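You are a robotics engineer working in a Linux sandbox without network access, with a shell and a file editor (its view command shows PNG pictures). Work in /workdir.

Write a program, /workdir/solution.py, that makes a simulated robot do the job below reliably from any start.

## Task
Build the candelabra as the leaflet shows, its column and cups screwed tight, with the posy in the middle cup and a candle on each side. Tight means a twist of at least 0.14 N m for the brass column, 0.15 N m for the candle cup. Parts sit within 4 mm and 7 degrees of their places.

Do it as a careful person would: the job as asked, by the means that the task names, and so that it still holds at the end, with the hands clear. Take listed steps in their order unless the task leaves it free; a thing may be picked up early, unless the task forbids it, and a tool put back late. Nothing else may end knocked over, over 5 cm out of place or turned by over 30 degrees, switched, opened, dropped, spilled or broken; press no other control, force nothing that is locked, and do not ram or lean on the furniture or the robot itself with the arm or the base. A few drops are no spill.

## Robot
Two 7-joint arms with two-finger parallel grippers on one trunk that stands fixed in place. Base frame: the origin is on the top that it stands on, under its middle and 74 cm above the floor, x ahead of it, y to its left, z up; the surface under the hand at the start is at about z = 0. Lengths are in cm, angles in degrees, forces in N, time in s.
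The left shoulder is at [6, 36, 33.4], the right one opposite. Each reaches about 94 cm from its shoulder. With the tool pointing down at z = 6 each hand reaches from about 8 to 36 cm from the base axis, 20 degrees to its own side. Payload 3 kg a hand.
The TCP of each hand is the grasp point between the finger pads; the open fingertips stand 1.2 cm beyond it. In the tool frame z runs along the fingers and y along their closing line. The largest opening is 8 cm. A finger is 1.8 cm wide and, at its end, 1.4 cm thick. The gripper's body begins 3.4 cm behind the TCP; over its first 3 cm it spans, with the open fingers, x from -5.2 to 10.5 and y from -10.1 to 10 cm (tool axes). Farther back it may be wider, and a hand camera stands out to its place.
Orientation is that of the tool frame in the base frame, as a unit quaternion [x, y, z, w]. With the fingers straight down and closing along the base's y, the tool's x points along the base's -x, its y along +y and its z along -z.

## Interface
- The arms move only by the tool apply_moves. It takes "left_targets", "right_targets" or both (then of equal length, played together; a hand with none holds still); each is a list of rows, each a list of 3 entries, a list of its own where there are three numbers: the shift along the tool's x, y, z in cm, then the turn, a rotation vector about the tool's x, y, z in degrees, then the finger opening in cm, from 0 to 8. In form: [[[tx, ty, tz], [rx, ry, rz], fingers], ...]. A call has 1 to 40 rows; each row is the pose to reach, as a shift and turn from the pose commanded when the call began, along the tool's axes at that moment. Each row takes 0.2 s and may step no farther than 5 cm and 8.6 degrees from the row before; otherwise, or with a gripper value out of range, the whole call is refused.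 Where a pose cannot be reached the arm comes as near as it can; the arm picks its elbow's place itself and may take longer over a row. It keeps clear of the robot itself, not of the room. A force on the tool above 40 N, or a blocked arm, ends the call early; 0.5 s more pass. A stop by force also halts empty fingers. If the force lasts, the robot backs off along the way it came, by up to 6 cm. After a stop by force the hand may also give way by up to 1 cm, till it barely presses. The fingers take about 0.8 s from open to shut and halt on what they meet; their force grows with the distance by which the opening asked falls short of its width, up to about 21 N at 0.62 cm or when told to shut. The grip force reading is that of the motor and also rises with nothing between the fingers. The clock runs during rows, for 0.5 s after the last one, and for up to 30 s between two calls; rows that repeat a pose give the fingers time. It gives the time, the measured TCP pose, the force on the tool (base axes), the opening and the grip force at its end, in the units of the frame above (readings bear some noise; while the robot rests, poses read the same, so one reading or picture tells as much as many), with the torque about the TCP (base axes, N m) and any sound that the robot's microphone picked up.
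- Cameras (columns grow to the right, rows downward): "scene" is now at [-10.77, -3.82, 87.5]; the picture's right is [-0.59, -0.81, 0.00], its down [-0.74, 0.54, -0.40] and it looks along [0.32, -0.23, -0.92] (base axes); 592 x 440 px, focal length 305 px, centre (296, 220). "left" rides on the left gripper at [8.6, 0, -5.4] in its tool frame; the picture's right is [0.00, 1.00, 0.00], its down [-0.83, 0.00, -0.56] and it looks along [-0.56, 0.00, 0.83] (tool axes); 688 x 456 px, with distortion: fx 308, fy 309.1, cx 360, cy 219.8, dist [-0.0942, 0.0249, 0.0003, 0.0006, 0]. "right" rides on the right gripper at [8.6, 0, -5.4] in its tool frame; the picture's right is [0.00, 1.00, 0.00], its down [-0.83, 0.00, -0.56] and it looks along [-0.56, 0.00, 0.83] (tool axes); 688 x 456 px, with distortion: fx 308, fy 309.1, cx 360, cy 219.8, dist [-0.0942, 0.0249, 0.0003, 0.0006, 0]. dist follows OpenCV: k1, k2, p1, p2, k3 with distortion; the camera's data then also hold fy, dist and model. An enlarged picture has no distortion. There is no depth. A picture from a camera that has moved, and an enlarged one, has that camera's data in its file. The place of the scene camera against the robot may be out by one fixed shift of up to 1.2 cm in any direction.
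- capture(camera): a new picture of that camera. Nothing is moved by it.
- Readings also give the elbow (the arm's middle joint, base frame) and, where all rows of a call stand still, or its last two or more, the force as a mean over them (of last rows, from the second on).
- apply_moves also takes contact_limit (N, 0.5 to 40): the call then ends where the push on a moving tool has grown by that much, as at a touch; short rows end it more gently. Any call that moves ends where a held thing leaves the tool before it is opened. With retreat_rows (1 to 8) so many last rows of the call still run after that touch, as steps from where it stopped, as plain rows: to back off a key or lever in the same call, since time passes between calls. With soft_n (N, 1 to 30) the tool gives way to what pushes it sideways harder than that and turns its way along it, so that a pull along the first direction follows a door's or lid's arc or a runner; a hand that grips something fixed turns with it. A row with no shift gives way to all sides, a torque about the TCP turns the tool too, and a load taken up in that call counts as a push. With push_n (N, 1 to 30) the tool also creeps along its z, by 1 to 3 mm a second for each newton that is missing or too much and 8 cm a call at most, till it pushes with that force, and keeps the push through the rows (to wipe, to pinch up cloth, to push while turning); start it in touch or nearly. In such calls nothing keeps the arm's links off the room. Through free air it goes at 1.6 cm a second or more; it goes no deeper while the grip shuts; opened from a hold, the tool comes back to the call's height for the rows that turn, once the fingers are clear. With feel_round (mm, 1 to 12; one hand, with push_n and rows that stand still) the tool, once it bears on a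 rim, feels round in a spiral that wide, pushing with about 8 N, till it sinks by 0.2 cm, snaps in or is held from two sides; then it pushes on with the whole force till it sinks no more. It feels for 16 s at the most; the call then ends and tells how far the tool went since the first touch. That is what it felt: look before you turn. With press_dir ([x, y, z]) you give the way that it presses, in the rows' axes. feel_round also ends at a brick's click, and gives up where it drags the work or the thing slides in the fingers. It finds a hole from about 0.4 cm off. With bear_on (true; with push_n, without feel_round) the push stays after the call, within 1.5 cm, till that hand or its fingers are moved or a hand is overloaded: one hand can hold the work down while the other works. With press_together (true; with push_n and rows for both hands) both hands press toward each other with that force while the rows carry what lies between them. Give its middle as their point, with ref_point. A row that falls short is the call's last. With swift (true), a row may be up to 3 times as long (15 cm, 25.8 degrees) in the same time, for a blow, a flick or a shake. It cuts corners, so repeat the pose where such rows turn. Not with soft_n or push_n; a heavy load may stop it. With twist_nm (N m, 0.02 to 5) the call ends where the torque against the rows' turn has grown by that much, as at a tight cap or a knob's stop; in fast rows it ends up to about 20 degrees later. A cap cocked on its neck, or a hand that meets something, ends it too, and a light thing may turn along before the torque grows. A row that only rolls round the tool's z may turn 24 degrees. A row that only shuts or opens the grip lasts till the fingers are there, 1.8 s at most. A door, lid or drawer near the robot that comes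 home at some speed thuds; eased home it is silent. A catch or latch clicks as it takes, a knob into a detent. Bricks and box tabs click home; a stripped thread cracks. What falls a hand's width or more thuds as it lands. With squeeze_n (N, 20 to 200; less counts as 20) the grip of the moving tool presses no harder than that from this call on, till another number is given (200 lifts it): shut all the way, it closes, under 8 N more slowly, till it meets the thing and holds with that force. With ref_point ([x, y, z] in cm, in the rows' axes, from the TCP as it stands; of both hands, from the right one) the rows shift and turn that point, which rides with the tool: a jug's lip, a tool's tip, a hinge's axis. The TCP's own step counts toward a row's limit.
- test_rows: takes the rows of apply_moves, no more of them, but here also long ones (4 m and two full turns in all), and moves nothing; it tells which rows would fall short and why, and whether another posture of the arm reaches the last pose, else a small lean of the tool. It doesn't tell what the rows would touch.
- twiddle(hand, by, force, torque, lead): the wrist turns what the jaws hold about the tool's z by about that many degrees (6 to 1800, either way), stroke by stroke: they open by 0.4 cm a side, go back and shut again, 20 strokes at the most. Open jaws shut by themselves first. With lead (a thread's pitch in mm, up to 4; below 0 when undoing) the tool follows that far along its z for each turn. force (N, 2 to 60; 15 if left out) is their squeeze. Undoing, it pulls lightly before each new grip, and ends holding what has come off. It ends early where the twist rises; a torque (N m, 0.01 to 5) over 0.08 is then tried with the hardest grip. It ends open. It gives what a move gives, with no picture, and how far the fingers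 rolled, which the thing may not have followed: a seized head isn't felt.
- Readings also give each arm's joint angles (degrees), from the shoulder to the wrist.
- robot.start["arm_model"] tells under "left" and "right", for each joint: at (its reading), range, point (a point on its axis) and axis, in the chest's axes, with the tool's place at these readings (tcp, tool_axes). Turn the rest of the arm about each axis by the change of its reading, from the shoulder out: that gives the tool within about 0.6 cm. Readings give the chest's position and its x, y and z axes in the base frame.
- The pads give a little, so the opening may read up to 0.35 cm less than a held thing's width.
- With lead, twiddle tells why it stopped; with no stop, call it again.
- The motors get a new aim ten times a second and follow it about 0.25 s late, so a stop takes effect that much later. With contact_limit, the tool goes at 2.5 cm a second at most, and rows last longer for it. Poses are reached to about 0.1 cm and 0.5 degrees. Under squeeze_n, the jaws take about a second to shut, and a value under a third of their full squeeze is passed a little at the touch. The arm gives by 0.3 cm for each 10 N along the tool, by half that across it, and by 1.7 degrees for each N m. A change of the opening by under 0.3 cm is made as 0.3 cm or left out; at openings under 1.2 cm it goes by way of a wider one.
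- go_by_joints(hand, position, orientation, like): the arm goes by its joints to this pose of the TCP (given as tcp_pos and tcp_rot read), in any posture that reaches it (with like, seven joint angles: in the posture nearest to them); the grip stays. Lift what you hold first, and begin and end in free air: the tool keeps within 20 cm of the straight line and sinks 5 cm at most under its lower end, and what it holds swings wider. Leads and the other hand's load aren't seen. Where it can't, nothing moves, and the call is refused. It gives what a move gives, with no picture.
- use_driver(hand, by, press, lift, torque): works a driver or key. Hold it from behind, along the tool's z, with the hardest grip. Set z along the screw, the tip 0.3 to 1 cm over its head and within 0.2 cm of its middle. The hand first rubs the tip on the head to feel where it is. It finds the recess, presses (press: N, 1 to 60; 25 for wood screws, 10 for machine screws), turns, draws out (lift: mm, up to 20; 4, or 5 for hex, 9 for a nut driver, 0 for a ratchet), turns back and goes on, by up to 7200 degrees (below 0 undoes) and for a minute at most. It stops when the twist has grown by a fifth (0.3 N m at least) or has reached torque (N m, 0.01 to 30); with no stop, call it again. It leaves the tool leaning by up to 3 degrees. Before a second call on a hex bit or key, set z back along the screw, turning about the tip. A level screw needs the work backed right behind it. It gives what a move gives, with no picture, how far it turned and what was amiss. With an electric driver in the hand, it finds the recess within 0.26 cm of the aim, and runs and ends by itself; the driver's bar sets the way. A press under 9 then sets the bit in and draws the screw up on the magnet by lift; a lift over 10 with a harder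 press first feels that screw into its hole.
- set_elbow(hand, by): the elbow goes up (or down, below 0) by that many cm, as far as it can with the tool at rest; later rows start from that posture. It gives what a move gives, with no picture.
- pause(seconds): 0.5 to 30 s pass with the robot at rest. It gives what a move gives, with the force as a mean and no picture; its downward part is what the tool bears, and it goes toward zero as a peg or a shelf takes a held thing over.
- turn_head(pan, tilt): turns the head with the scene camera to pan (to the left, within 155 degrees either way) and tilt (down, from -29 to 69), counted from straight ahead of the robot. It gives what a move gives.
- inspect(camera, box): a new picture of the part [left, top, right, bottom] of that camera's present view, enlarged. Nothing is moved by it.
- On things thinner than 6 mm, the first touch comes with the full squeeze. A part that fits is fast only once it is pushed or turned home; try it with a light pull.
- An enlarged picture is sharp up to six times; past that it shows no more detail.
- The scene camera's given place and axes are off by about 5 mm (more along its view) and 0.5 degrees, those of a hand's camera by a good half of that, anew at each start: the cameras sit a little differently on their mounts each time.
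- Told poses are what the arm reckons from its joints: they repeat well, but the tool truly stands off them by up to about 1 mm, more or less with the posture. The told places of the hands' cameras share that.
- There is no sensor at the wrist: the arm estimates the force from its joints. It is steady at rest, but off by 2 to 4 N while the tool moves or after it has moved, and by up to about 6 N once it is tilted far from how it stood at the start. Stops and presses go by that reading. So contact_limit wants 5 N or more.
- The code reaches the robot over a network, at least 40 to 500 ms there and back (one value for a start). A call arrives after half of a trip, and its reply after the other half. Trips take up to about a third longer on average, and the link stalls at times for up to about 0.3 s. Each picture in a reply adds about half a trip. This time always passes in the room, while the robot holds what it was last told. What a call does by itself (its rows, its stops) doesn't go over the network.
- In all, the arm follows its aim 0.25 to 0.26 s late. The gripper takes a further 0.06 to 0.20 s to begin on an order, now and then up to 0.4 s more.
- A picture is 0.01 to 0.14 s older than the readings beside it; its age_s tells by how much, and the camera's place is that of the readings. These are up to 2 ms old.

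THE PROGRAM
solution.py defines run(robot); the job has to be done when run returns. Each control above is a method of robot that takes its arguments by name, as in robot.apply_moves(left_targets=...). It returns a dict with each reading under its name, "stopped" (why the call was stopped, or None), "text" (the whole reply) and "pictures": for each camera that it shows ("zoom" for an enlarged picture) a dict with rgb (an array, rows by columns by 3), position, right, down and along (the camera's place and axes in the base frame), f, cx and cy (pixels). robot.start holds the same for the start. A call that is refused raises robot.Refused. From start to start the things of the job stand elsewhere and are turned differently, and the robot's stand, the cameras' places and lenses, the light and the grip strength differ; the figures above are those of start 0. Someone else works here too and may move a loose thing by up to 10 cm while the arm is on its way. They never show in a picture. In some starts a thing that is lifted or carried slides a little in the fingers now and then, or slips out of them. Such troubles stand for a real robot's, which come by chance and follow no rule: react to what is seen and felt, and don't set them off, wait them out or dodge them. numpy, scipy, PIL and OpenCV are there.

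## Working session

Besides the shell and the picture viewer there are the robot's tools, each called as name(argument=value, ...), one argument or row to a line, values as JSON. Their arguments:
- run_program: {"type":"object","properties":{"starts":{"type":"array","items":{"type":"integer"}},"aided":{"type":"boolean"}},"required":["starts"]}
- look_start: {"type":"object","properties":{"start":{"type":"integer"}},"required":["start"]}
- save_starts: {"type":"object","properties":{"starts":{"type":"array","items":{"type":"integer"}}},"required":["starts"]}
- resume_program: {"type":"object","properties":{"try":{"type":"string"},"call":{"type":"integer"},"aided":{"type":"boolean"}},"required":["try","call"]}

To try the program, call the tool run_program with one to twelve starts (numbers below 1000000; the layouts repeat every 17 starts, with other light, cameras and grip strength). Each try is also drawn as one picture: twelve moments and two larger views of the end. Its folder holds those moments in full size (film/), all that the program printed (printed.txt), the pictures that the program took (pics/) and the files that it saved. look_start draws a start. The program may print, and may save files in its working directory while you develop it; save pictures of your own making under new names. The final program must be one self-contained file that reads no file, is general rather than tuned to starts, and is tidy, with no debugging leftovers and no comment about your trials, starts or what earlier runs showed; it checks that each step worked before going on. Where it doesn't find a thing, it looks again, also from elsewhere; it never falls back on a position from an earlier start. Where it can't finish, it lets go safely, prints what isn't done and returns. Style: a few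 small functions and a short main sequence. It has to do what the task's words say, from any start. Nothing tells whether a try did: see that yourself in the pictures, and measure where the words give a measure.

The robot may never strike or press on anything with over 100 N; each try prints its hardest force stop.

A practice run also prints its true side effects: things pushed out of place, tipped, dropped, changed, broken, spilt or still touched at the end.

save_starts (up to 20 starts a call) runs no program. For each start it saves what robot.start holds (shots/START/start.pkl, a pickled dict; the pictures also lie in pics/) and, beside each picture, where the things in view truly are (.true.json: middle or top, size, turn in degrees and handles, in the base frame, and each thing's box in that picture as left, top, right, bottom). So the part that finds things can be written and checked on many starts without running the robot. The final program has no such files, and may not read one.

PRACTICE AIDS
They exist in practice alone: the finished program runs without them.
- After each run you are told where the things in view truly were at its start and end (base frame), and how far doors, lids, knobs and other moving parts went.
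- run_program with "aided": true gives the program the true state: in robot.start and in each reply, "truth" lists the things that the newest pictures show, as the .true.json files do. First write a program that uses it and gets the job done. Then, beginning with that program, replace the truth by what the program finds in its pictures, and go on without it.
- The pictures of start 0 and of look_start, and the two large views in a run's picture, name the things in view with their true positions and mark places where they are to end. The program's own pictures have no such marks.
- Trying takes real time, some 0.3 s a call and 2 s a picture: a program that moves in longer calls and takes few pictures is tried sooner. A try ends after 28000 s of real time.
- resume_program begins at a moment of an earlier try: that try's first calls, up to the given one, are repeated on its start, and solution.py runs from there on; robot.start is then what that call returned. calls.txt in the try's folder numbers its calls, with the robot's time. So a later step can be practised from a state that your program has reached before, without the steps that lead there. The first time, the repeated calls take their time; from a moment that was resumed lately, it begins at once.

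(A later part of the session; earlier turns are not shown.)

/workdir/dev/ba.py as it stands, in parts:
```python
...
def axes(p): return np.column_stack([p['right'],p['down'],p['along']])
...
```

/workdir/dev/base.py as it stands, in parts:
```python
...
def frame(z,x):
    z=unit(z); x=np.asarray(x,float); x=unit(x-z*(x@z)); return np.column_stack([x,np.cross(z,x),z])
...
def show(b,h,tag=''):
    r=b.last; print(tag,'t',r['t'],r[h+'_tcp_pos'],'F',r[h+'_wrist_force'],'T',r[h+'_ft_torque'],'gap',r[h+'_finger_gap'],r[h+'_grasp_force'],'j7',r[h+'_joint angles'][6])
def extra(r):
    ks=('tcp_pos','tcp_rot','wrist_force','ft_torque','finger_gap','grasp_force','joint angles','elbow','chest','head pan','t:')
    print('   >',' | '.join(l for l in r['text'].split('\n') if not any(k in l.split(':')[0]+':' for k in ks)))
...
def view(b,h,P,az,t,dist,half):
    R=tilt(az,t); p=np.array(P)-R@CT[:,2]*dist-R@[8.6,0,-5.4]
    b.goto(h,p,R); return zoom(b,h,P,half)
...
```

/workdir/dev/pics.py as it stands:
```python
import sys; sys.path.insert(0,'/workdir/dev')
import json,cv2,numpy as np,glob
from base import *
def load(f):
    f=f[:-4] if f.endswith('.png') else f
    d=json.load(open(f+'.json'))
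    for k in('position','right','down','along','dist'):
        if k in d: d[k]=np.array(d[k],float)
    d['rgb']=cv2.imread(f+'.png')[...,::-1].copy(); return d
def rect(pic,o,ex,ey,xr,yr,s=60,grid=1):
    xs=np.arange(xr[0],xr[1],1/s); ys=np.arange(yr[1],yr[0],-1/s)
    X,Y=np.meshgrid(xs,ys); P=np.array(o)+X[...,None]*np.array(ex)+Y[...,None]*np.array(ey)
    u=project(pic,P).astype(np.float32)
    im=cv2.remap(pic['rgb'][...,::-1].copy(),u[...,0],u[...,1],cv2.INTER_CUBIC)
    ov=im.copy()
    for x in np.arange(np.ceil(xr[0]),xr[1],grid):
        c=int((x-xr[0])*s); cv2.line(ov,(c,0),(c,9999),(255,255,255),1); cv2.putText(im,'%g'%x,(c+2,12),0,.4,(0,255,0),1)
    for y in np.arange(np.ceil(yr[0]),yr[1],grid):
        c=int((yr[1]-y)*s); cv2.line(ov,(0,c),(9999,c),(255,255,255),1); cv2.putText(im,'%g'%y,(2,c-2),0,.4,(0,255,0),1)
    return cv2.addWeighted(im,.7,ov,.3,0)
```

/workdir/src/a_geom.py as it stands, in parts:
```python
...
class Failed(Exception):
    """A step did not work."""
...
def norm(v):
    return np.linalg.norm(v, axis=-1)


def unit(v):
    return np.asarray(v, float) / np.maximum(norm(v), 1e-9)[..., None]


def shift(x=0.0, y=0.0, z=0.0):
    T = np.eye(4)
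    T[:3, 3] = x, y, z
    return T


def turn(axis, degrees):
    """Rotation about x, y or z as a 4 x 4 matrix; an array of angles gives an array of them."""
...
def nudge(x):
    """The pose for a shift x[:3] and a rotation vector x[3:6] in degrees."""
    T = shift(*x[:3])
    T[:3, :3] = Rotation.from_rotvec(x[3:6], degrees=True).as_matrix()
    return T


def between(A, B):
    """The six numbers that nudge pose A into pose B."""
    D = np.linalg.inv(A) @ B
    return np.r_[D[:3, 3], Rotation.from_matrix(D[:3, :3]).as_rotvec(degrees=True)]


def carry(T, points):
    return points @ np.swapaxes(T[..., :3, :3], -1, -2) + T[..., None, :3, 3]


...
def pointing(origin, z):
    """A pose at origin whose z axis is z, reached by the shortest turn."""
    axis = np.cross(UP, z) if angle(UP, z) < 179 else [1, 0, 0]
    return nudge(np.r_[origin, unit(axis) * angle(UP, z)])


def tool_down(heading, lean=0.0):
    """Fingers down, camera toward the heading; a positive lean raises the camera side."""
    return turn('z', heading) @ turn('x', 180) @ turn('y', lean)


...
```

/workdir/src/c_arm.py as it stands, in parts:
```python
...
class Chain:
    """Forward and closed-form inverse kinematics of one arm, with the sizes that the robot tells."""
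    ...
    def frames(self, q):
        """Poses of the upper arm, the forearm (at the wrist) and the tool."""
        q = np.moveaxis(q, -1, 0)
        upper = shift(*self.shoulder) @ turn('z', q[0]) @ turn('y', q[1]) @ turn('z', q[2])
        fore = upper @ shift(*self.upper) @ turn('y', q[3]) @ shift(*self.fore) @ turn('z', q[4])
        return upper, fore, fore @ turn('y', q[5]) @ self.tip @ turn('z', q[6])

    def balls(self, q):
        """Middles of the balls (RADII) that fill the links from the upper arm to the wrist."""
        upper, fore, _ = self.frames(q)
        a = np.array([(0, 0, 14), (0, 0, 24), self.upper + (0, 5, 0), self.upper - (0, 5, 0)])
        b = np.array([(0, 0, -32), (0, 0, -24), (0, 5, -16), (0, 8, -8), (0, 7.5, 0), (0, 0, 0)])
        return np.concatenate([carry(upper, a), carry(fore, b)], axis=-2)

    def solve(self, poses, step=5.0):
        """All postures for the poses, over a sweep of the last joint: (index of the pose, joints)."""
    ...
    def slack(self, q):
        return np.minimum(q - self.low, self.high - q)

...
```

View /tmp/m.png

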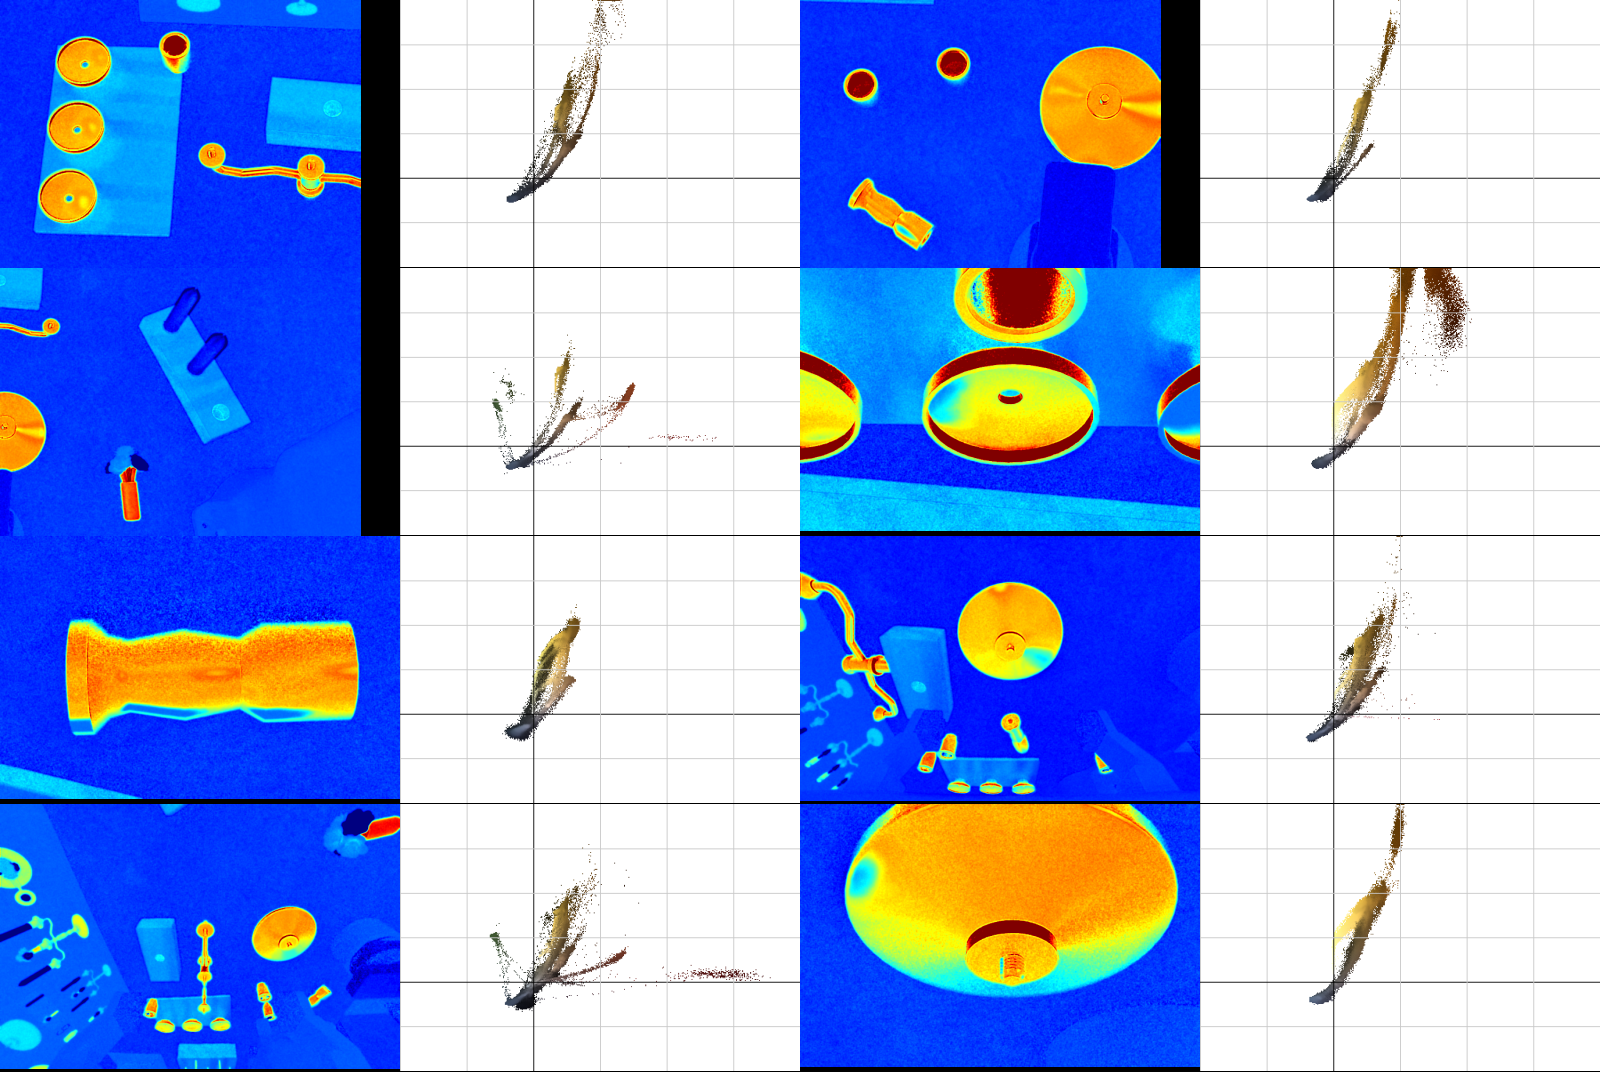

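```bash
cd /workdir; cat > src/b_shapes.py <<'E'


# ---------------------------------------------------------------- the parts' shapes (z up from the underside)

def circle(radius, z, n=40):
    a = np.arange(n) * 2 * np.pi / n
    return np.column_stack([radius * np.cos(a), radius * np.sin(a), np.full(n, z)])


def lathe(profile, x=0.0):
    """Convex pieces of a turned body, from (radius, z) pairs."""
    return [np.vstack([circle(*a), circle(*b)]) + (x, 0, 0) for a, b in zip(profile, profile[1:]) if a[1] != b[1]]


def tube(path, radius):
    """Convex pieces of a bent rod, from (x, z) pairs."""
    ends = np.insert(np.array(path, float), 1, 0, axis=1)
    return [carry(pointing(a, b - a), lathe([(radius, -0.08), (radius, norm(b - a) + 0.08)])[0])
            for a, b in zip(ends, ends[1:])]


@dataclass(eq=False)
class Shape:
    name: str
    colour: str
    pieces: list  # convex point sets
    rings: list  # sharp circular edges: (x, radius, z, the way that their face looks along z)
    height: float
    grip_z: float  # where the fingers take it
    width: float  # its width there

    def __post_init__(self):
        spread = [a + (b - a) * t for piece in self.pieces for a, b in [np.split(piece, 2)]
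                  for t in np.linspace(0, 1, 2 + int(norm(b[0] - a[0]) / 0.4))]
        points = np.vstack(spread)
        self.cloud = points[np.unique(np.round(points / 0.35), axis=0, return_index=True)[1]]


ARM_X, SEAT_Z, PEG, BOSS_Z, CUP_FLOOR = 8.8, 6.1, 2.1, 2.6, 1.3
BEND = [(0.8, 4.1), (3.1, 4.45), (6.25, 2.9), (8.1, 3.1), (8.7, 3.7), (ARM_X, 4.9)]
SEAT = [(0.6, 4.9), (1.2, 5.85), (1.2, SEAT_Z), (0.3, SEAT_Z), (0.3, 6.8), (0.22, 6.9)]
HUB = [(0.6, 0), (0.8, 0.2), (0.8, PEG), (1.25, PEG), (1.25, 2.6), (0.9, 2.9), (0.9, 5.5)] + SEAT[1:]
STUDS = (0.0, -ARM_X, ARM_X)

FOOT = Shape('foot', 'brass', lathe([(5.5, 0), (5.6, 0.1), (5.6, 0.4), (1.5, 2.0), (1.5, BOSS_Z), (0.4, BOSS_Z),
                                     (0.4, 3.3), (0.3, 3.4)]), [(0, 1.5, BOSS_Z, 1), (0, 0.3, 3.4, 1)], 3.4, 3.1, 3.0)
COLUMN = Shape('column', 'brass', lathe([(1.5, 0), (1.5, 0.5), (1.05, 1.0), (0.95, 1.4), (1.2, 2.8), (0.95, 4.2),
                                         (1.3, 4.8), (1.3, 7.0)]),
               [(0, 1.3, 7.0, 1), (0, 0.95, 7.0, 1), (0, 1.5, 0, -1)], 7.0, 6.0, 2.6)
BRANCH = Shape('branch', 'brass', lathe(HUB) + lathe(SEAT, -ARM_X) + lathe(SEAT, ARM_X) + tube(BEND, 0.42)
               + tube([(-x, z) for x, z in BEND], 0.42),
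               [(x, r, z, 1) for x in STUDS for r, z in ((1.2, SEAT_Z), (0.22, 6.9))], 6.9, 4.3, 1.8)
DISH = Shape('dish', 'brass', lathe([(1.2, 0), (2.6, 0.45), (2.6, 1.1)]),
             [(0, 2.6, 1.1, 1), (0, 2.44, 1.1, 1), (0, 0.36, 0.25, 1)], 1.1, 1.0, 5.2)
CUP = Shape('cup', 'brass', lathe([(1.1, 0), (1.1, 0.5), (1.45, 1.1), (1.45, 3.4)]),
            [(0, 1.45, 3.4, 1), (0, 1.2, 3.4, 1), (0, 1.1, 0, -1)], 3.4, 2.4, 2.9)
CANDLE = Shape('candle', 'wax', lathe([(0.9, 0), (1.05, 0.2), (1.05, 10.6), (0.3, 12.0)]), [], 12.5, 9.8, 2.1)
POSY = Shape('posy', 'tape', lathe([(0.85, 0), (1.05, 0.25), (1.05, 5.0)]), [], 9.4, 4.0, 2.1)
BLOOMS = Shape('blooms', 'tape', lathe([(1.0, 5.0), (1.4, 6.0), (2.8, 6.3), (2.7, 7.8), (1.0, 9.4)]), [], 9.4, 7.4, 5.0)
E
cat > src/d_see.py <<'E'


# ---------------------------------------------------------------- pictures

def ramp(v, low, high):
    return np.clip((v - low) / (high - low), 0, 1)


class Picture:
    """A picture with its camera's pose and lens; covered marks what the robot itself hides."""

    def __init__(self, data, error=np.eye(4), cast=(0.0, 0.0)):
        told = shift(*data['position'])
        told[:3, :3] = Rotation.from_matrix(np.column_stack([data['right'], data['down'], data['along']])).as_matrix()
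        self.told, self.pose = told, told @ error
        self.rgb = np.asarray(data['rgb'], np.float32)
        self.focal = np.array([data['f'], data.get('fy', data['f'])])
        self.middle = np.array([data['cx'], data['cy']])
        self.dist = np.array(data.get('dist', np.zeros(5)), float)
        self.size = np.array(self.rgb.shape[1::-1])
        self.covered = np.zeros(self.rgb.shape[:2], np.uint8)
        log = np.log(cv2.GaussianBlur(self.rgb, (0, 0), 0.6) + 6)
        self.red, self.yellow = log[..., 0] - log[..., 1] - cast[0], log[..., 1] - log[..., 2] - cast[1]

    def likeness(self, colour):
        """From 0 to 1: how much each pixel has the colour."""
        a, b = self.red, self.yellow
        if colour == 'brass':
            return ramp(b - 1.25 * a, 0.08, 0.32) * ramp(a, -0.14, -0.06)
        if colour == 'tape':
            return ramp(-a, 0.08, 0.2) * ramp(b, 0.05, 0.3)
        if colour == 'wax':
            return ramp(a - 0.5 * b, 0.17, 0.33) * ramp(b - 0.15 * a, 0.03, 0.13)
        if colour == 'wood':
            return ramp(a + b, 0.2, 0.35) * ramp(-abs(b - 1.2 * a), -0.25, -0.15)
        return ramp(-a - b, 0.15, 0.28)

    def depth(self, points):
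        return (points - self.pose[:3, 3]) @ self.pose[:3, 2]

    def project(self, points):
        p = (points - self.pose[:3, 3]) @ self.pose[:3, :3]
        xy = p[..., :2] / np.maximum(p[..., 2:], 0.5)
        r = np.minimum((xy * xy).sum(-1, keepdims=True), 3.0)
        k1, k2, p1, p2 = self.dist[:4]
        xy = xy * (1 + k1 * r + k2 * r * r + 2 * (xy @ [p2, p1])[..., None].clip(-0.01, 0.01)) + r * [p2, p1]
        return xy * self.focal + self.middle

    def ray(self, pixels):
        K = np.array([[self.focal[0], 0, self.middle[0]], [0, self.focal[1], self.middle[1]], [0, 0, 1]])
        xy = cv2.undistortPoints(np.array(pixels, float).reshape(-1, 1, 2), K, self.dist)[:, 0]
        return np.column_stack([xy, np.ones(len(xy))]) @ self.pose[:3, :3].T

    def on_level(self, pixels, z):
        rays = self.ray(pixels)
        return self.pose[:3, 3] + rays * ((z - self.pose[2, 3]) / np.minimum(rays[:, 2], -0.02))[:, None]

    def shows(self, pixels, border=2):
        inside = ((pixels >= border) & (pixels < self.size - border - 1)).all(-1)
        return inside & (lookup(self.covered, pixels) == 0)

    def paint(self, pieces, mask=None):
        mask = np.zeros_like(self.covered) if mask is None else mask
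        for piece in pieces:
            hull = cv2.convexHull(np.round(self.project(piece).clip(-2e4, 2e4) * 16).astype(np.int32))
            cv2.fillConvexPoly(mask, hull, 1, shift=4)
        return mask


def lookup(image, pixels):
    u = np.round(pixels).astype(int)
    return image[u[..., 1].clip(0, image.shape[0] - 1), u[..., 0].clip(0, image.shape[1] - 1)]


def sample(image, pixels):
    u = pixels.astype(np.float32)
    return cv2.remap(image, u[..., 0], u[..., 1], cv2.INTER_LINEAR, borderMode=cv2.BORDER_REPLICATE)


def edges_of(shape, pose, picture):
    """Points of the shape's outline and of its facing rings, with their normals in the picture."""
    pieces = [carry(pose, piece) for piece in shape.pieces]
    mask, step = picture.paint(pieces), 0.15 * picture.focal[0] / picture.depth(pose[:3, 3]) + 1
    points, normals = [], []

    def walk(loop):
        d = np.diff(picture.project(loop), axis=0)
        length = np.r_[0, np.cumsum(norm(d) + 1e-6)]
        s = np.arange(step / 2, length[-1], step)
        k = np.searchsorted(length, s) - 1
        t = ((s - length[k]) / (length[k + 1] - length[k]))[:, None]
        return loop[k] * (1 - t) + loop[k + 1] * t, unit(d[k, ::-1] * [1, -1])

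    for piece in pieces:
        hull = cv2.convexHull(picture.project(piece).astype(np.float32), returnPoints=False)[:, 0]
        p, n = walk(piece[np.append(hull, hull[0])])
        outside = lookup(mask, picture.project(p) + 2.5 * n) == 0
        points.append(p[outside])
        normals.append(n[outside])
    eye = carry(inv(pose), picture.pose[None, :3, 3])[0]
    for x, radius, z, facing in shape.rings:
        if unit(eye - (x, 0, z))[2] * facing > 0.2:
            loop = carry(pose, circle(radius, z) + (x, 0, 0))
            p, n = walk(np.vstack([loop, loop[:1]]))
            points.append(p)
            normals.append(n)
    points, normals = np.vstack(points), np.vstack(normals)
    seen = picture.shows(picture.project(points), 4)
    return points[seen], normals[seen]


def edge_strength(picture, pixels, normals, offsets):
    """How sharply the colour changes across each edge point, at the offsets (pixels) along its normal."""
    lines = pixels[:, None] + offsets[..., None] * normals[:, None]
    along = normals[:, None, ::-1] * [1, -1]
    across = 0.8 * normals[:, None]
    change = sum(sample(picture.rgb, lines + t * along + across) - sample(picture.rgb, lines + t * along - across)
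                 for t in (-1.5, 0, 1.5)) / 3
    return norm(change) / (sample(picture.rgb, lines).mean(-1) + 40)


def align(views, spread, reach):
    """The change of some parameters that lays model edges on picture edges, and the share of them that fit.

    views: (picture, pixels, normals, pixels per cm, d(offset along the normal) / d(parameter)).
    spread: how far each parameter may be out. reach: how far (cm) the edges are searched.
    """
    t = np.linspace(-reach, reach, 81)
    strength = np.vstack([edge_strength(picture, u, n, scale[:, None] * t) for picture, u, n, scale, _ in views])
    J = np.vstack([slope / scale[:, None] for _, _, _, scale, slope in views]) * spread
    pixel = 1 / np.concatenate([view[3] for view in views])
    rows, worth = np.arange(len(J)), strength / (strength + 0.15)
    worth = worth - worth.mean(1, keepdims=True)
    x, random = np.zeros(len(spread)), np.random.default_rng(0)
    for width in (1.0, 0.5, 0.25, 0.12):
        smooth = ndimage.gaussian_filter1d(worth, 2.5 * width, axis=1)
        tries = np.vstack([x, x + width * random.uniform(-2, 2, (500, len(x)))])
        score = smooth[rows, np.round((tries @ J.T / reach + 1) * 40).astype(int).clip(0, 80)].mean(1)
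        x = tries[np.argmax(score - 0.002 * (tries ** 2).sum(1))]
    for width in (3.0, 2.0, 1.5):
        gate = width * np.maximum(pixel, 0.015)
        k = np.argmax(strength * np.exp(-0.5 * ((t - (J @ x)[:, None]) / gate[:, None]) ** 2), axis=1).clip(3, 77)
        for _ in range(2):
            k = k + np.argmax(strength[rows[:, None], k[:, None] + [-1, 0, 1]], axis=1) - 1
        a, b, c = strength[rows[:, None], k[:, None] + [-1, 0, 1]].T
        found = t[k] + (t[1] - t[0]) * (0.5 * (a - c) / np.minimum(a - 2 * b + c, -1e-6)).clip(-1, 1)
        for _ in range(3):
            weight = ramp(b, 0.04, 0.25) / (1 + (2 * (found - J @ x) / gate) ** 2) ** 2 / (2 * gate) ** 2
            x = np.linalg.solve((J.T * weight) @ J + np.eye(len(x)), (J.T * weight) @ found)
    return x * spread, np.mean((abs(found - J @ x) < gate) & (b > 0.08))


def linearise(picture, points, normals, moved, count):
    """One entry of align's views; moved(x) gives the points after the parameters changed by x."""
    u = picture.project(points)
    slope = [((picture.project(moved(0.01 * e)) - u) * normals).sum(1) / 0.01 for e in np.eye(count)]
    return picture, u, normals, picture.focal[0] / picture.depth(points), np.column_stack(slope)


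def refine(shape, pose, pictures, spread, axes=np.eye(4), reach=0.5):
    """Fit the shape's pose to the pictures' edges. spread: likely error along and about the given axes."""
    quality = 0.0
    for share in (1.0, 0.4):
        pivot = axes.copy()
        pivot[:3, 3] = (pose @ shift(z=shape.grip_z))[:3, 3]
        views = []
        for picture in pictures:
            points, normals = edges_of(shape, pose, picture)
            if len(points) > 15:
                views.append(linearise(picture, points, normals,
                                       lambda x: carry(pivot @ nudge(x) @ inv(pivot), points), 6))
        if not views:
            return pose, 0.0
        x, quality = align(views, share * np.array(spread, float), share * reach)
        pose = pivot @ nudge(x) @ inv(pivot) @ pose
    return pose, quality


MOUNT = shift(8.6, 0, -5.4) @ turn('y', -34.2) @ turn('z', 90)


def finger_pieces(gap):
    """Convex pieces, in the tool frame, that cover the fingers."""
    def slab(z, x, inner, outer, s):
        return [(a, s * (gap / 2 + y), z) for a in (-x, x) for y in (inner, outer)]
    return [np.array(slab(*a, s) + slab(*b, s)) for s in (-1, 1) for a, b in (
        ((1.3, 0.98, -0.1, 1.5), (-0.7, 0.98, -0.1, 1.6)), ((-0.5, 1.0, 0.7, 1.7), (-3.6, 1.2, 0.5, 2.8)))]


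def pad_edges(gap):
    """Lines in the tool frame where the dark finger pads end: (point, direction along the line)."""
    t = np.linspace(0, 1, 14)[:, None]
    lines = [((0.88, 0.93, -0.5), (0.88, 0.93, 0.8)), ((-0.7, 0.81, -0.59), (0.7, 0.81, -0.59)),
             ((0.88, 0.15, 0.95), (0.88, 0.8, 0.95)), ((-0.88, 0.15, -0.59), (-0.88, 0.7, -0.59))]
    ends = np.array([(np.array(line) + (0, gap / 2, 0)) * (1, s, 1) for line in lines for s in (-1, 1)])
    return np.vstack([a + t * (b - a) for a, b in ends]), np.repeat(ends[:, 1] - ends[:, 0], len(t), axis=0)


def true_mount(pictures, gap):
    """Where a hand camera really sits in the tool frame, from its pictures of the finger pads."""
    points, directions = pad_edges(gap)
    dark = np.array([(x, s * (gap / 2 + y), z) for s in (-1, 1) for y in (0.15, 0.7)
                     for x, z in ((0.88, 0.7), (0.88, 0.1), (0.6, -0.59), (-0.5, -0.59))])
    light = np.array([(x, s * (gap / 2 + y), z) for s in (-1, 1) for x, y, z in (
        (0.88, 1.15, 0.7), (0.88, 1.15, 0.1), (0.88, 1.15, -0.5), (0.5, 1.0, -0.8), (-0.5, 1.0, -0.8))])
    steps = np.array(list(itertools.product(*[np.arange(-r, r, 0.06) for r in (0.9, 0.9, 1.4)])))
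    first = pictures[0]
    first.pose = MOUNT
    grey, moves = np.log(first.rgb.mean(2) + 10), steps[:, None] @ MOUNT[:3, :3].T
    score = sum(sign * lookup(grey, first.project(p - moves)).mean(1) for sign, p in ((1, light), (-1, dark)))
    mount, quality = MOUNT @ shift(*steps[np.argmax(score - 0.01 * norm(steps))]), 0.0
    for reach in (0.3, 0.1):
        views = []
        for picture in pictures:
            picture.pose = mount
            u = picture.project(points)
            seen = picture.shows(u)
            normals = unit((picture.project(points + 0.01 * directions) - u)[:, ::-1] * [1, -1])
            views.append(linearise(picture, points[seen], normals[seen],
                                   lambda x: carry(mount @ inv(nudge(x)) @ inv(mount), points[seen]), 6))
        x, quality = align(views, np.array([0.3, 0.3, 0.4, 1.0, 1.0, 1.0]) * reach, reach)
        mount = mount @ nudge(x)
    return mount, quality
E
cat > build <<'E'
#!/bin/bash
cd /workdir; cat src/*.py > dev/core.py
E
chmod +x build; ./build; cat > /tmp/a.py <<'E'
from core import *
from pics import load,glob
np.set_printoptions(precision=3,suppress=True,linewidth=150)
print(MOUNT)
fs=sorted(glob.glob('runs/006_start6/pics/*_zoom.png'))
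for h,ff in (('right',fs[:6]),('left',fs[6:])):
    print(h,np.load('dev/he_%s_0.npy'%h)[:6])
    full=Picture(load('runs/006_start6/pics/000_'+h))
    m,q=true_mount([full],8); print(between(MOUNT,m),q)
    m,q=true_mount([full,Picture(load(ff[0])),Picture(load(ff[1]))],8); print(between(MOUNT,m),q)
X=[]
for s in range(17):
  for h in('left','right'):
    m,q=true_mount([Picture(load(f'shots/{s}/pics/000_{h}'))],8); X.append(np.r_[between(MOUNT,m),q])
X=np.array(X); print(X.mean(0),X.std(0),X[:,6].min(),abs(X).max(0),sep='\n')
E
time ./py /tmp/a.py
```

```text
[[ 0.    -0.827 -0.562  8.6  ]
 [ 1.     0.     0.     0.   ]
 [ 0.    -0.562  0.827 -5.4  ]
 [ 0.     0.     0.     1.   ]]
right [-0.349 -0.143  0.749 -0.106  0.121 -0.072]
[-0.337 -0.135  0.723  0.066 -0.067  0.007] 0.9732142857142857
[-0.343 -0.132  0.735  0.074 -0.053  0.026] 0.9107142857142857
left [-0.145  0.124  0.269 -0.028 -0.12  -0.433]
[-0.114  0.091  0.128  0.058 -0.137  0.045] 0.6696428571428571
[-0.145  0.108  0.223  0.081 -0.266 -0.075] 0.7991071428571429
[ 0.027  0.046  0.029  0.045 -0.068  0.06   0.903]
[0.159 0.251 0.336 0.081 0.109 0.072 0.108]
0.6339285714285714
[0.34  0.585 0.761 0.166 0.25  0.214 1.   ]
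real	0m5.926s
user	0m5.620s
sys	0m0.612s
```

```bash
cd /workdir; sed -i 's/x, quality = align(views, np.array(\[0.3, 0.3, 0.4, 1.0, 1.0, 1.0\]) \* reach, reach)/x, quality = align(views, np.array([reach \/ 3] * 3 + [0.25] * 3), reach)/' src/d_see.py
cat > src/e_move.py <<'E'


# ---------------------------------------------------------------- the robot

class Rig:
    """The robot with its latest readings."""

    def __init__(self, robot):
        self.robot, self.now = robot, dict(robot.start)
        self.arms = [Arm(self, 'left'), Arm(self, 'right')]

    def call(self, control, **arguments):
        try:
            reply = getattr(self.robot, control)(**arguments)
        except self.robot.Refused as refusal:
            raise Failed(f'{control} was refused: {refusal}')
        self.now.update(reply)
        return reply


class Arm:
    """One arm: its readings, its camera and its simple moves. Poses are 4 x 4, in the base frame."""

    def __init__(self, rig, name):
        self.rig, self.name, self.chain = rig, name, Chain(rig.robot.start, name)
        self.aim, self.opening = self.pose, 8.0
        self.lens, self.mount = rig.robot.start['pictures'][name], MOUNT

    def reading(self, what):
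        return np.array(self.rig.now[f'{self.name}_{what}'], float)

    @property
    def pose(self):
        return nudge(np.r_[self.reading('tcp_pos'), Rotation.from_quat(self.reading('tcp_rot')).as_rotvec(degrees=True)])

    @property
    def joints(self):
        return self.reading('joint angles') * self.chain.sign

    @property
    def gap(self):
        return float(self.reading('finger_gap'))

    def rows(self, steps):
        return {f'{self.name}_targets': [[list(map(float, x[:3])), list(map(float, x[3:])), self.opening] for x in steps]}

    def play(self, steps, **options):
        """Play rows given as six-number nudges from the present aim; gives the reason of a stop, or None."""
        stop = self.rig.call('apply_moves', **self.rows(steps), **options)['stopped']
        astray = stop or 'push_n' in options or norm(between(self.pose, self.aim @ nudge(steps[-1]))[:3]) > 1.0
        self.aim = self.pose if astray else self.aim @ nudge(steps[-1])
        return stop

    def steps_to(self, pose, pace=3.0):
        x = between(self.aim, pose)
        count = min(40, 1 + int(max(norm(x[:3]) / pace, norm(x[3:]) / 8.0)))
        return [x * (i + 1) / count for i in range(count)]

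    def line(self, pose, pace=3.0, **options):
        """Go straight to the pose, at pace cm a row."""
        return self.play(self.steps_to(pose, pace), **options)

    def grip(self, opening, **options):
        self.opening = float(opening)
        return self.play([np.zeros(6)], **options)

    def swing(self, q):
        """Go by the joints to the posture q."""
        pose = self.chain.frames(q)[2]
        stop = self.rig.call('go_by_joints', hand=self.name, position=pose[:3, 3].tolist(),
                             orientation=Rotation.from_matrix(pose[:3, :3]).as_quat().tolist(),
                             like=(q * self.chain.sign).tolist())['stopped']
        self.aim = self.pose if stop else pose
        return stop

    def picture(self, points=None):
        """A picture of the hand camera, enlarged round the points if there are any."""
        if points is None:
            data = self.rig.call('capture', camera=self.name)['pictures'][self.name]
        else:
            view = Picture(self.lens)
            view.pose = self.pose @ self.mount
            data = self.rig.call('inspect', camera=self.name, box=frame_for(view, points))['pictures']['zoom']
        picture = Picture(data)
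        picture.pose = self.pose @ self.mount
        picture.paint([carry(self.pose, piece) for piece in finger_pieces(self.gap)], picture.covered)
        return picture

    def calibrate(self):
        """Find the camera's true mount from the open fingers."""
        pads = [carry(self.pose, piece) for piece in finger_pieces(self.gap)[::2]]
        pictures = [self.picture()] + [self.picture(np.vstack([pad + 0.5, pad - 0.5])) for pad in pads]
        for picture in pictures:
            picture.covered[:] = 0
        self.mount, quality = true_mount(pictures, self.gap)
        return quality


def frame_for(view, points):
    """The box, of the picture's own proportions, that holds the points with a margin."""
    u = view.project(np.asarray(points, float)).clip(0, view.size)
    share = np.clip((1.12 * np.ptp(u, axis=0) / view.size).max(), 1 / 6, 1)
    size = np.round(share * view.size)
    corner = np.round((u.min(0) + u.max(0) - size) / 2).clip(0, view.size - size)
    return [int(v) for v in np.r_[corner, corner + size]]
E
./build; cat > dev/ex.py <<'E'
from core import *
np.set_printoptions(precision=2,suppress=True,linewidth=170)
def show(a,tag=''):
    print(tag,'t',a.rig.now['t'],a.pose[:3,3],'F',a.reading('wrist_force'),'T',a.reading('ft_torque'),'gap',a.gap,a.reading('grasp_force'),'j7',a.joints[6],a.rig.now.get('stopped') or '')
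def extra(r):
    ks=('tcp_pos','tcp_rot','wrist_force','ft_torque','finger_gap','grasp_force','joint angles','elbow','chest','head pan','t:','joints allow')
    s=' | '.join(l for l in r['text'].split('\n') if not any(k in l.split(':')[0]+':' for k in ks))
    if s: print('   >',s)
def truth(rig,name): return [(t['centre'],t['yaw'],t['tilt']) for t in rig.now.get('truth',[]) if name in t['name']]
def best(a,T,near=0.002):
    i,Q=a.chain.solve(T[None],2.0)
    if not len(Q): raise Failed('no ik')
    c=(1/(a.chain.slack(Q)+2)).sum(1)*8-a.chain.balls(Q)[:,2:4,2].mean(1)*.03+near*abs(Q-a.joints).sum(1)+(Q[:,5]<-5)
    return Q[c.argmin()]
def go(a,T):
    q=best(a,T); a.swing(q); return q
def draw(pic,shape,pose,name):
    im=pic.rgb[...,::-1].astype(np.uint8).copy(); im[pic.covered>0]//=2
    p,n=edges_of(shape,pose,pic)
    for u in pic.project(p): cv2.circle(im,tuple(int(v) for v in u*16),16,(255,0,255),-1,cv2.LINE_AA,4)
    if name: cv2.imwrite(name,im)
    return im
def around(shape,pose,m=.4): 
    c=carry(pose,shape.cloud); return np.vstack([c+m,c-m])
E
cat > solution.py <<'E'
import sys; sys.path.insert(0,'/workdir/dev')
from ex import *
def run(robot):
    rig=Rig(robot); L,R=rig.arms
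    for a in rig.arms: print(a.name,a.calibrate(),between(MOUNT,a.mount))
    F=shift(24.8,-2.1,0)
    for a,o,sg in ((R,L,1),(L,R,-1)):
        go(o,shift(30,50*sg,40)@tool_down(180))
        q=go(a,shift(26,0,30)@tool_down(180)); print('q',q,a.joints)
        for az,z in ((180,8),(270,8),(0,8),(90,8),(180,20),(180,8)):
            T=F@shift(z=z)@tool_down(az); t=rig.now['t']
            a.line(shift(z=20-a.aim[2,3])@a.aim); q=go(a,shift(z=20-z)@T); dq=abs(q-a.joints).max(); a.line(T)
            p=a.picture(around(FOOT,F)); P,ql=refine(FOOT,F,[p],[.2,.2,.2,0,0,0]); P2,_=refine(FOOT,F,[p],[.2,.2,0,0,0,0])
            print(a.name,az,'dq %.1f'%dq,'err',between(T,a.pose),'told',between(MOUNT,inv(a.pose)@p.told)[:3],'foot',P[:3,3],P2[:2,3],'%.2f'%ql)
            draw(p,FOOT,P,f'f_{a.name}_{az}.png')
        for d in (.05,.05,.05,.05,-.1,-.1,.3,-.3):
            a.line(shift(d,d/2,0)@a.aim); print(d,between(a.aim,a.pose))
        a.line(shift(z=22)@a.aim)
E
```

```text
(no output)
```

run_program(
  starts=[13],
)

```text
start 13: the program ran to its end; ended at 98 s after 76 calls; force stops 0; side effects: none; picture: runs/007_start13/film.png
truly, at the start (base frame, cm): candelabra foot middle [24.8, -2.1, 1.7], turned -92.0 degrees; candelabra branch middle [41.5, 0.9, 1.3], turned -91.0 degrees; drip dish middle [21.7, 32.5, 2.2], turned 90.0 degrees; drip dish middle [28.7, 32.5, 2.2], turned 90.0 degrees; drip dish middle [35.7, 32.5, 2.2], turned 90.0 degrees; short dinner candle middle [31.0, -20.3, 7.1], turned 100.0 degrees; short dinner candle middle [37.7, -19.1, 7.1], turned 100.0 degrees; taped posy middle [6.0, -17.1, 1.9], turned -154.0 degrees; brass column middle [23.7, 13.7, 1.4], turned 107.0 degrees; candle cup middle [7.3, 22.2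, 1.7], turned 167.0 degrees; candle cup middle [34.8, 16.7, 1.7], turned -98.0 degrees; candle cup middle [39.8, 21.9, 1.7], turned 30.0 degrees; white rose middle [31.8, 46.0, 8.9], turned 90.0 degrees; red ranunculus middle [35.4, 52.0, 8.7], turned 90.0 degrees; candelabra leaflet middle [54.4, -1.2, 13.3], turned -91.0 degrees; purple rose middle [28.3, 52.0, 8.9], turned 90.0 degrees
truly, at the end (base frame, cm): candelabra foot middle [24.8, -2.1, 1.7], turned -92.0 degrees; candelabra branch middle [41.5, 0.9, 1.3], turned -91.0 degrees; drip dish middle [21.7, 32.5, 2.2], turned 90.0 degrees; drip dish middle [28.7, 32.5, 2.2], turned 90.0 degrees; drip dish middle [35.7, 32.5, 2.2], turned 90.0 degrees; short dinner candle middle [31.0, -20.3, 7.1], turned 100.0 degrees; short dinner candle middle [37.7, -19.1, 7.1], turned 100.0 degrees; taped posy middle [6.0, -17.1, 1.9], turned -154.0 degrees; brass column middle [23.7, 13.7, 1.4], turned 107.0 degrees; candle cup middle [7.3, 22.2, 1.7], turned 167.0 degrees; candle cup middle [34.8, 16.7, 1.7], turned -98.0 degrees; candle cup middle [39.8, 21.9, 1.7], turned 30.0 degrees; branch holder middle [35.1, 2.7, 1.5], turned -95.0 degrees; candle holder block middle [31.0, -20.3, 1.5], turned -80.0 degrees; candelabra leaflet middle [54.4, -1.2, 13.3], turned -91.0 degrees; parts board middle [28.7, 29.5, 0.8], turned -90.0 degrees
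71428571429 [ 0.02  0.23  0.34  0.04 -0.12  0.15]
right 0.875 [-0.06  0.21 -0.34 -0.1   0.02  0.06]
q [ 43.99 -22.33  16.43 146.13   7.48  55.6   55.  ] [ 42.8 -22.6  17.8 146.2   7.8  55.5  54.7]
right 180 dq 0.7 err [-0.01  0.02  0.02  0.23 -0.11 -0.23] told [ 0.   -0.03 -0.1 ] foot [24.91 -2.15  0.31] [24.84 -2.15] 0.83
right 270 dq 1.4 err [ 0.    0.01  0.02 -0.16 -0.   -0.16] told [ 0.09  0.03 -0.04] foot [24.81 -2.07  0.31] [24.82 -2.14] 0.85
right 0 dq 1.7 err [ 0.02 -0.05  0.06 -0.23 -0.11 -0.11] told [-0.    0.11 -0.08] foot [24.7  -2.15  0.29] [24.77 -2.13] 0.83
right 90 dq 1.9 err [-0.01 -0.04  0.06 -0.16  0.    0.08] told [-0.04  0.02 -0.12] foot [24.81 -2.29  0.32] [24.67 -2.42] 0.85
right 180 dq 2.1 err [ 0.   -0.02  0.04  0.   -0.11 -0.11] told [ 0.02 -0.03 -0.13] foot [24.95 -2.15  0.2 ] [25.  -2.1] 0.89
right 180 dq 0.6 err [ 0.01  0.02  0.03  0.   -0.11 -0.11] told [ 0.01  0.   -0.13] foot [24.91 -2.13  0.31] [25.09 -1.98] 0.82
0.05 [-0.04 -0.    0.    0.   -0.11 -0.11]
0.05 [ 0.05 -0.03  0.    0.   -0.11 -0.11]
0.05 [ 0.02 -0.03  0.    0.   -0.11 -0.11]
0.05 [-0.04 -0.03 -0.02  0.   -0.11 -0.11]
-0.1 [-0.04 -0.02  0.01  0.   -0.11 -0.11]
-0.1 [ 0.01  0.    0.01  0.   -0.11 -0.11]
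0.3 [-0.    0.04 -0.02  0.   -0.11 -0.11]
-0.3 [-0.01 -0.03 -0.01  0.   -0.11 -0.11]
q [-38.59 -23.   -21.64 146.02 -10.02  55.93 -53.  ] [-37.8 -23.1 -22.5 146.  -10.3  55.9 -52.9]
left 180 dq 2.2 err [-0.01  0.02 -0.02  0.   -0.   -0.  ] told [ 0.02 -0.09  0.05] foot [24.88 -2.04  0.27] [24.81 -2.04] 0.82
left 270 dq 3.7 err [-0.02 -0.01 -0.03  0.08 -0.08 -0.  ] told [ 0.02 -0.05  0.09] foot [24.81 -2.01  0.27] [24.81 -2.09] 0.84
left 0 dq 1.6 err [ 0.01  0.   -0.01 -0.    0.   -0.11] told [-0.   -0.05  0.06] foot [24.75 -2.03  0.26] [24.83 -2.04] 0.82
left 90 dq 1.6 err [ 0.01  0.03 -0.02  0.    0.16 -0.  ] told [-0.03 -0.11  0.04] foot [24.81 -2.11  0.25] [24.95 -2.27] 0.82
left 180 dq 0.8 err [-0.04  0.    0.02 -0.11 -0.   -0.  ] told [ 0.02 -0.07  0.03] foot [24.84 -2.04  0.17] [24.9 -2. ] 0.87
left 180 dq 0.9 err [ 0.06  0.01  0.03 -0.23  0.11 -0.  ] told [ 0.03 -0.07  0.06] foot [24.87 -2.01  0.25] [25.02 -1.88] 0.84
0.05 [-0.01  0.03  0.02 -0.11 -0.   -0.  ]
0.05 [ 0.06  0.    0.02 -0.11 -0.   -0.  ]
0.05 [-0.02 -0.01  0.04 -0.11 -0.   -0.  ]
0.05 [ 0.04 -0.04  0.04 -0.11 -0.   -0.  ]
-0.1 [-0.06  0.01  0.04 -0.11 -0.   -0.  ]
-0.1 [-0.04  0.03  0.03 -0.11 -0.   -0.11]
0.3 [-0.02 -0.02  0.04 -0.11 -0.   -0.  ]
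-0.3 [ 0.03 -0.04  0.06 -0.11 -0.   -0.  ]
```

```bash
cd /workdir; cat > /tmp/a.py <<'E'
from ex import *
from pics import load,glob
fs=sorted(glob.glob('runs/007_start13/pics/*_zoom.png'))
print([f[-12:-9] for f in fs])
for f in fs[4:]:
    p=Picture(load(f)); T=p.told@inv(MOUNT); print(T[:3,3].round(3),Rotation.from_matrix(T[:3,:3]).as_euler('ZYX',degrees=True))
a=cv2.imread('runs/007_start13/f_right_180.png'); b=cv2.imread('runs/004_start6/pics/016_zoom.png')
cv2.imwrite('/tmp/m.png',np.hstack([cv2.resize(a[:,100:600],None,fx=1.7,fy=1.7,interpolation=cv2.INTER_CUBIC),cv2.resize(b[:,:300],None,fx=1.7,fy=1.7,interpolation=cv2.INTER_CUBIC)]))
E
./py /tmp/a.py
```

```text
['002', '003', '005', '006', '013', '018', '023', '028', '033', '037', '056', '061', '066', '071', '076', '080']
[24.72 -2.08  8.03] [-179.81    0.03 -179.77]
[24.71 -2.11  8.02] [-89.98  -0.06 179.76]
[24.77 -2.04  8.07] [  0.07   0.16 179.75]
[24.7  -2.06  8.05] [ 89.81  -0.01 179.93]
[24.7  -2.12 20.04] [-179.97    0.05 -179.98]
[24.71 -2.08  8.06] [-179.96    0.02 -179.99]
[24.76 -2.07  7.92] [ 179.98   -0.04 -179.97]
[24.78 -2.07  7.92] [ -89.98    0.06 -179.97]
[24.81 -2.09  7.94] [  0.     0.08 179.93]
[24.78 -2.04  7.96] [  89.91    0.05 -179.94]
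[24.79 -2.09 19.91] [179.99  -0.09 180.  ]
[24.72 -2.08  7.88] [179.97  -0.13 179.9 ]
```

View /tmp/m.png

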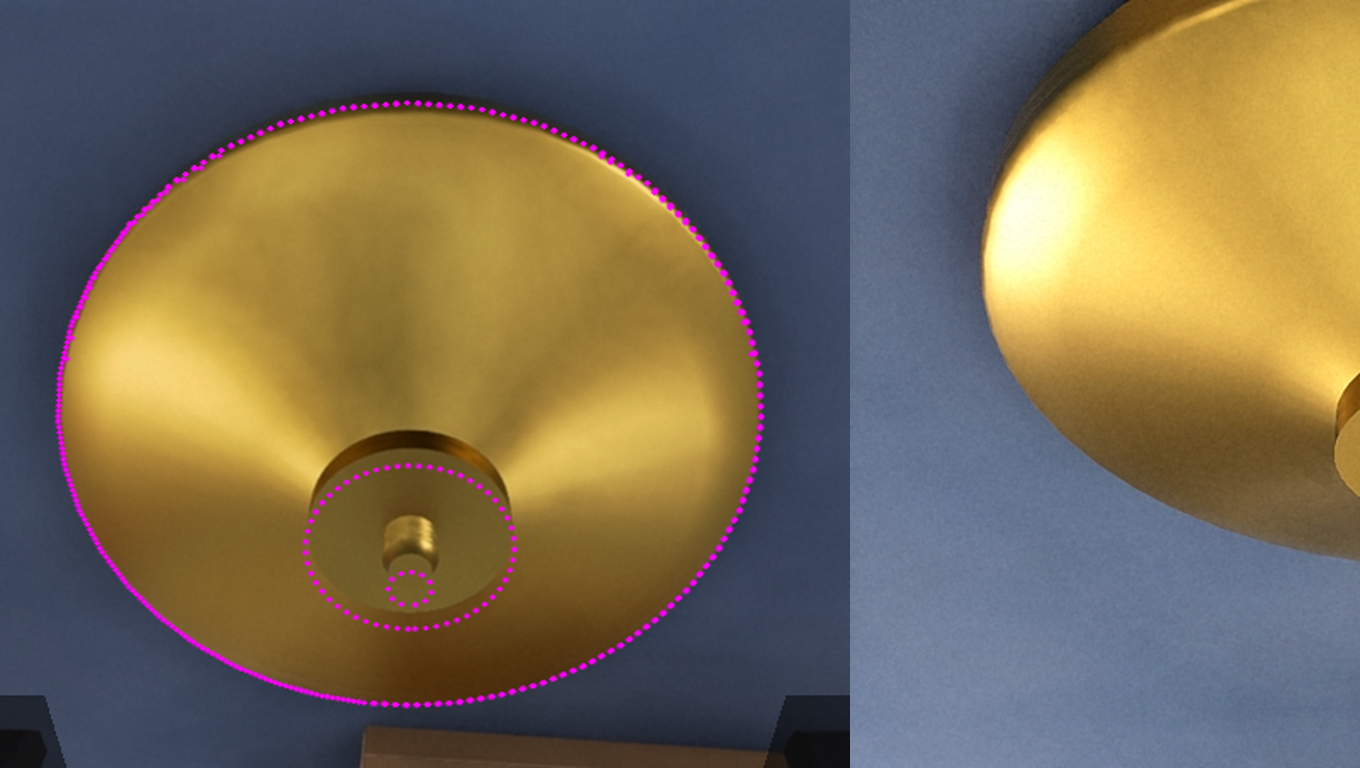

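```bash
cd /workdir; cat > dev/prof.py <<'E'
from ex import *
from pics import load,glob
def pmap(ps,T,rr,zr,s=100):
    r,z=np.meshgrid(np.arange(*rr,1/s),np.arange(zr[1],zr[0],-1/s)); acc=np.zeros(r.shape)
    for p in ps:
        g=cv2.GaussianBlur(p.rgb,(0,0),.7); gx=cv2.Sobel(g,-1,1,0)/8; gy=cv2.Sobel(g,-1,0,1)/8; den=g.mean(2)+40
        for a in np.radians(np.arange(0,360,10)):
            P=carry(T,np.stack([r*np.cos(a),r*np.sin(a),z],-1)); u=p.project(P); t=p.project(P+.01*T[:3,:3]@[-np.sin(a),np.cos(a),0])-u; n=unit(t)
            e=norm(sample(gx,u)*n[...,1:]-sample(gy,u)*n[...,:1])/sample(den,u); acc+=e/(e+.08)*p.shows(u)
    im=cv2.applyColorMap((255*acc/acc.max()).astype(np.uint8),cv2.COLORMAP_JET)
    for x in np.arange(np.ceil(rr[0]*2)/2,rr[1],.5): c=int((x-rr[0])*s); cv2.line(im,(c,0),(c,9999),(255,255,255)); cv2.putText(im,'%g'%x,(c+2,12),0,.4,(255,255,255))
    for y in np.arange(np.ceil(zr[0]*2)/2,zr[1],.5): c=int((zr[1]-y)*s); cv2.line(im,(0,c),(9999,c),(255,255,255)); cv2.putText(im,'%g'%y,(2,c-2),0,.4,(255,255,255))
    pk=(acc==ndimage.maximum_filter(acc,9))&(acc>.5*acc.max())
    print([(round(a,2),round(b,2),round(c,2)) for c,a,b in sorted(zip((acc[pk]/36/len(ps)).tolist(),r[pk].tolist(),z[pk].tolist()),reverse=True)[:10]])
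    return im
E
cat > /tmp/a.py <<'E'
from prof import *
fs=sorted(glob.glob('runs/007_start13/pics/*_zoom.png'))[4:]
ims=[]
for ff,e in ((fs[:6],[-0.06,0.21,-0.34,-0.1,0.02,0.06]),(fs[6:],[0.02,0.23,0.34,0.04,-0.12,0.15])):
    ps=[Picture(load(f),nudge(np.array(e))) for f in ff]
    T,q=refine(FOOT,shift(24.8,-2.1,0),ps,[.1,.1,0,0,0,0]); print(T[:3,3])
    boss=Shape('b','brass',lathe([(.01,2.5),(.01,2.6)]),FOOT.rings,3,2,1)
    for p in ps: print(refine(boss,T,[p],[.1,.1,.1,0,0,0])[0][:3,3],end='')
    T,q=refine(boss,T,ps,[.1,.1,.1,0,0,0]); print(T[:3,3]); T[2,3]=0
    ims.append(pmap(ps,T,(0,6),(-.3,3.8)))
cv2.imwrite('/tmp/m.png',np.hstack(ims))
E
./py /tmp/a.py
```

```text
[24.76 -2.15  0.  ]
[24.75 -2.15  0.03][24.73 -2.16  0.04][24.7  -2.13  0.07][24.73 -2.18  0.05][24.75 -2.15  0.01][24.77 -2.13  0.04][24.72 -2.15  0.09]
[(5.55, 0.89, 0.7), (0.0, 2.22, 0.55), (1.51, 2.69, 0.55), (0.37, 2.7, 0.52), (0.0, -0.22, 0.52), (0.17, 2.42, 0.51), (0.0, 0.33, 0.48), (0.14, 2.97, 0.47), (0.0, 2.79, 0.45), (0.0, 3.13, 0.44)]
[24.82 -2.04  0.  ]
[24.73 -2.02 -0.07][24.77 -2.11 -0.08][24.86 -2.04 -0.02][24.77 -1.98 -0.03][24.69 -2.06 -0.05][24.74 -2.02 -0.07][24.78 -2.04 -0.13]
[(5.57, 0.62, 0.71), (1.51, 2.46, 0.6), (0.0, 0.08, 0.59), (0.0, 1.98, 0.57), (0.38, 2.48, 0.56), (0.0, 2.9, 0.54), (0.23, 2.27, 0.5), (0.17, 2.19, 0.49), (0.16, 2.74, 0.47), (0.21, -0.21, 0.42)]
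```

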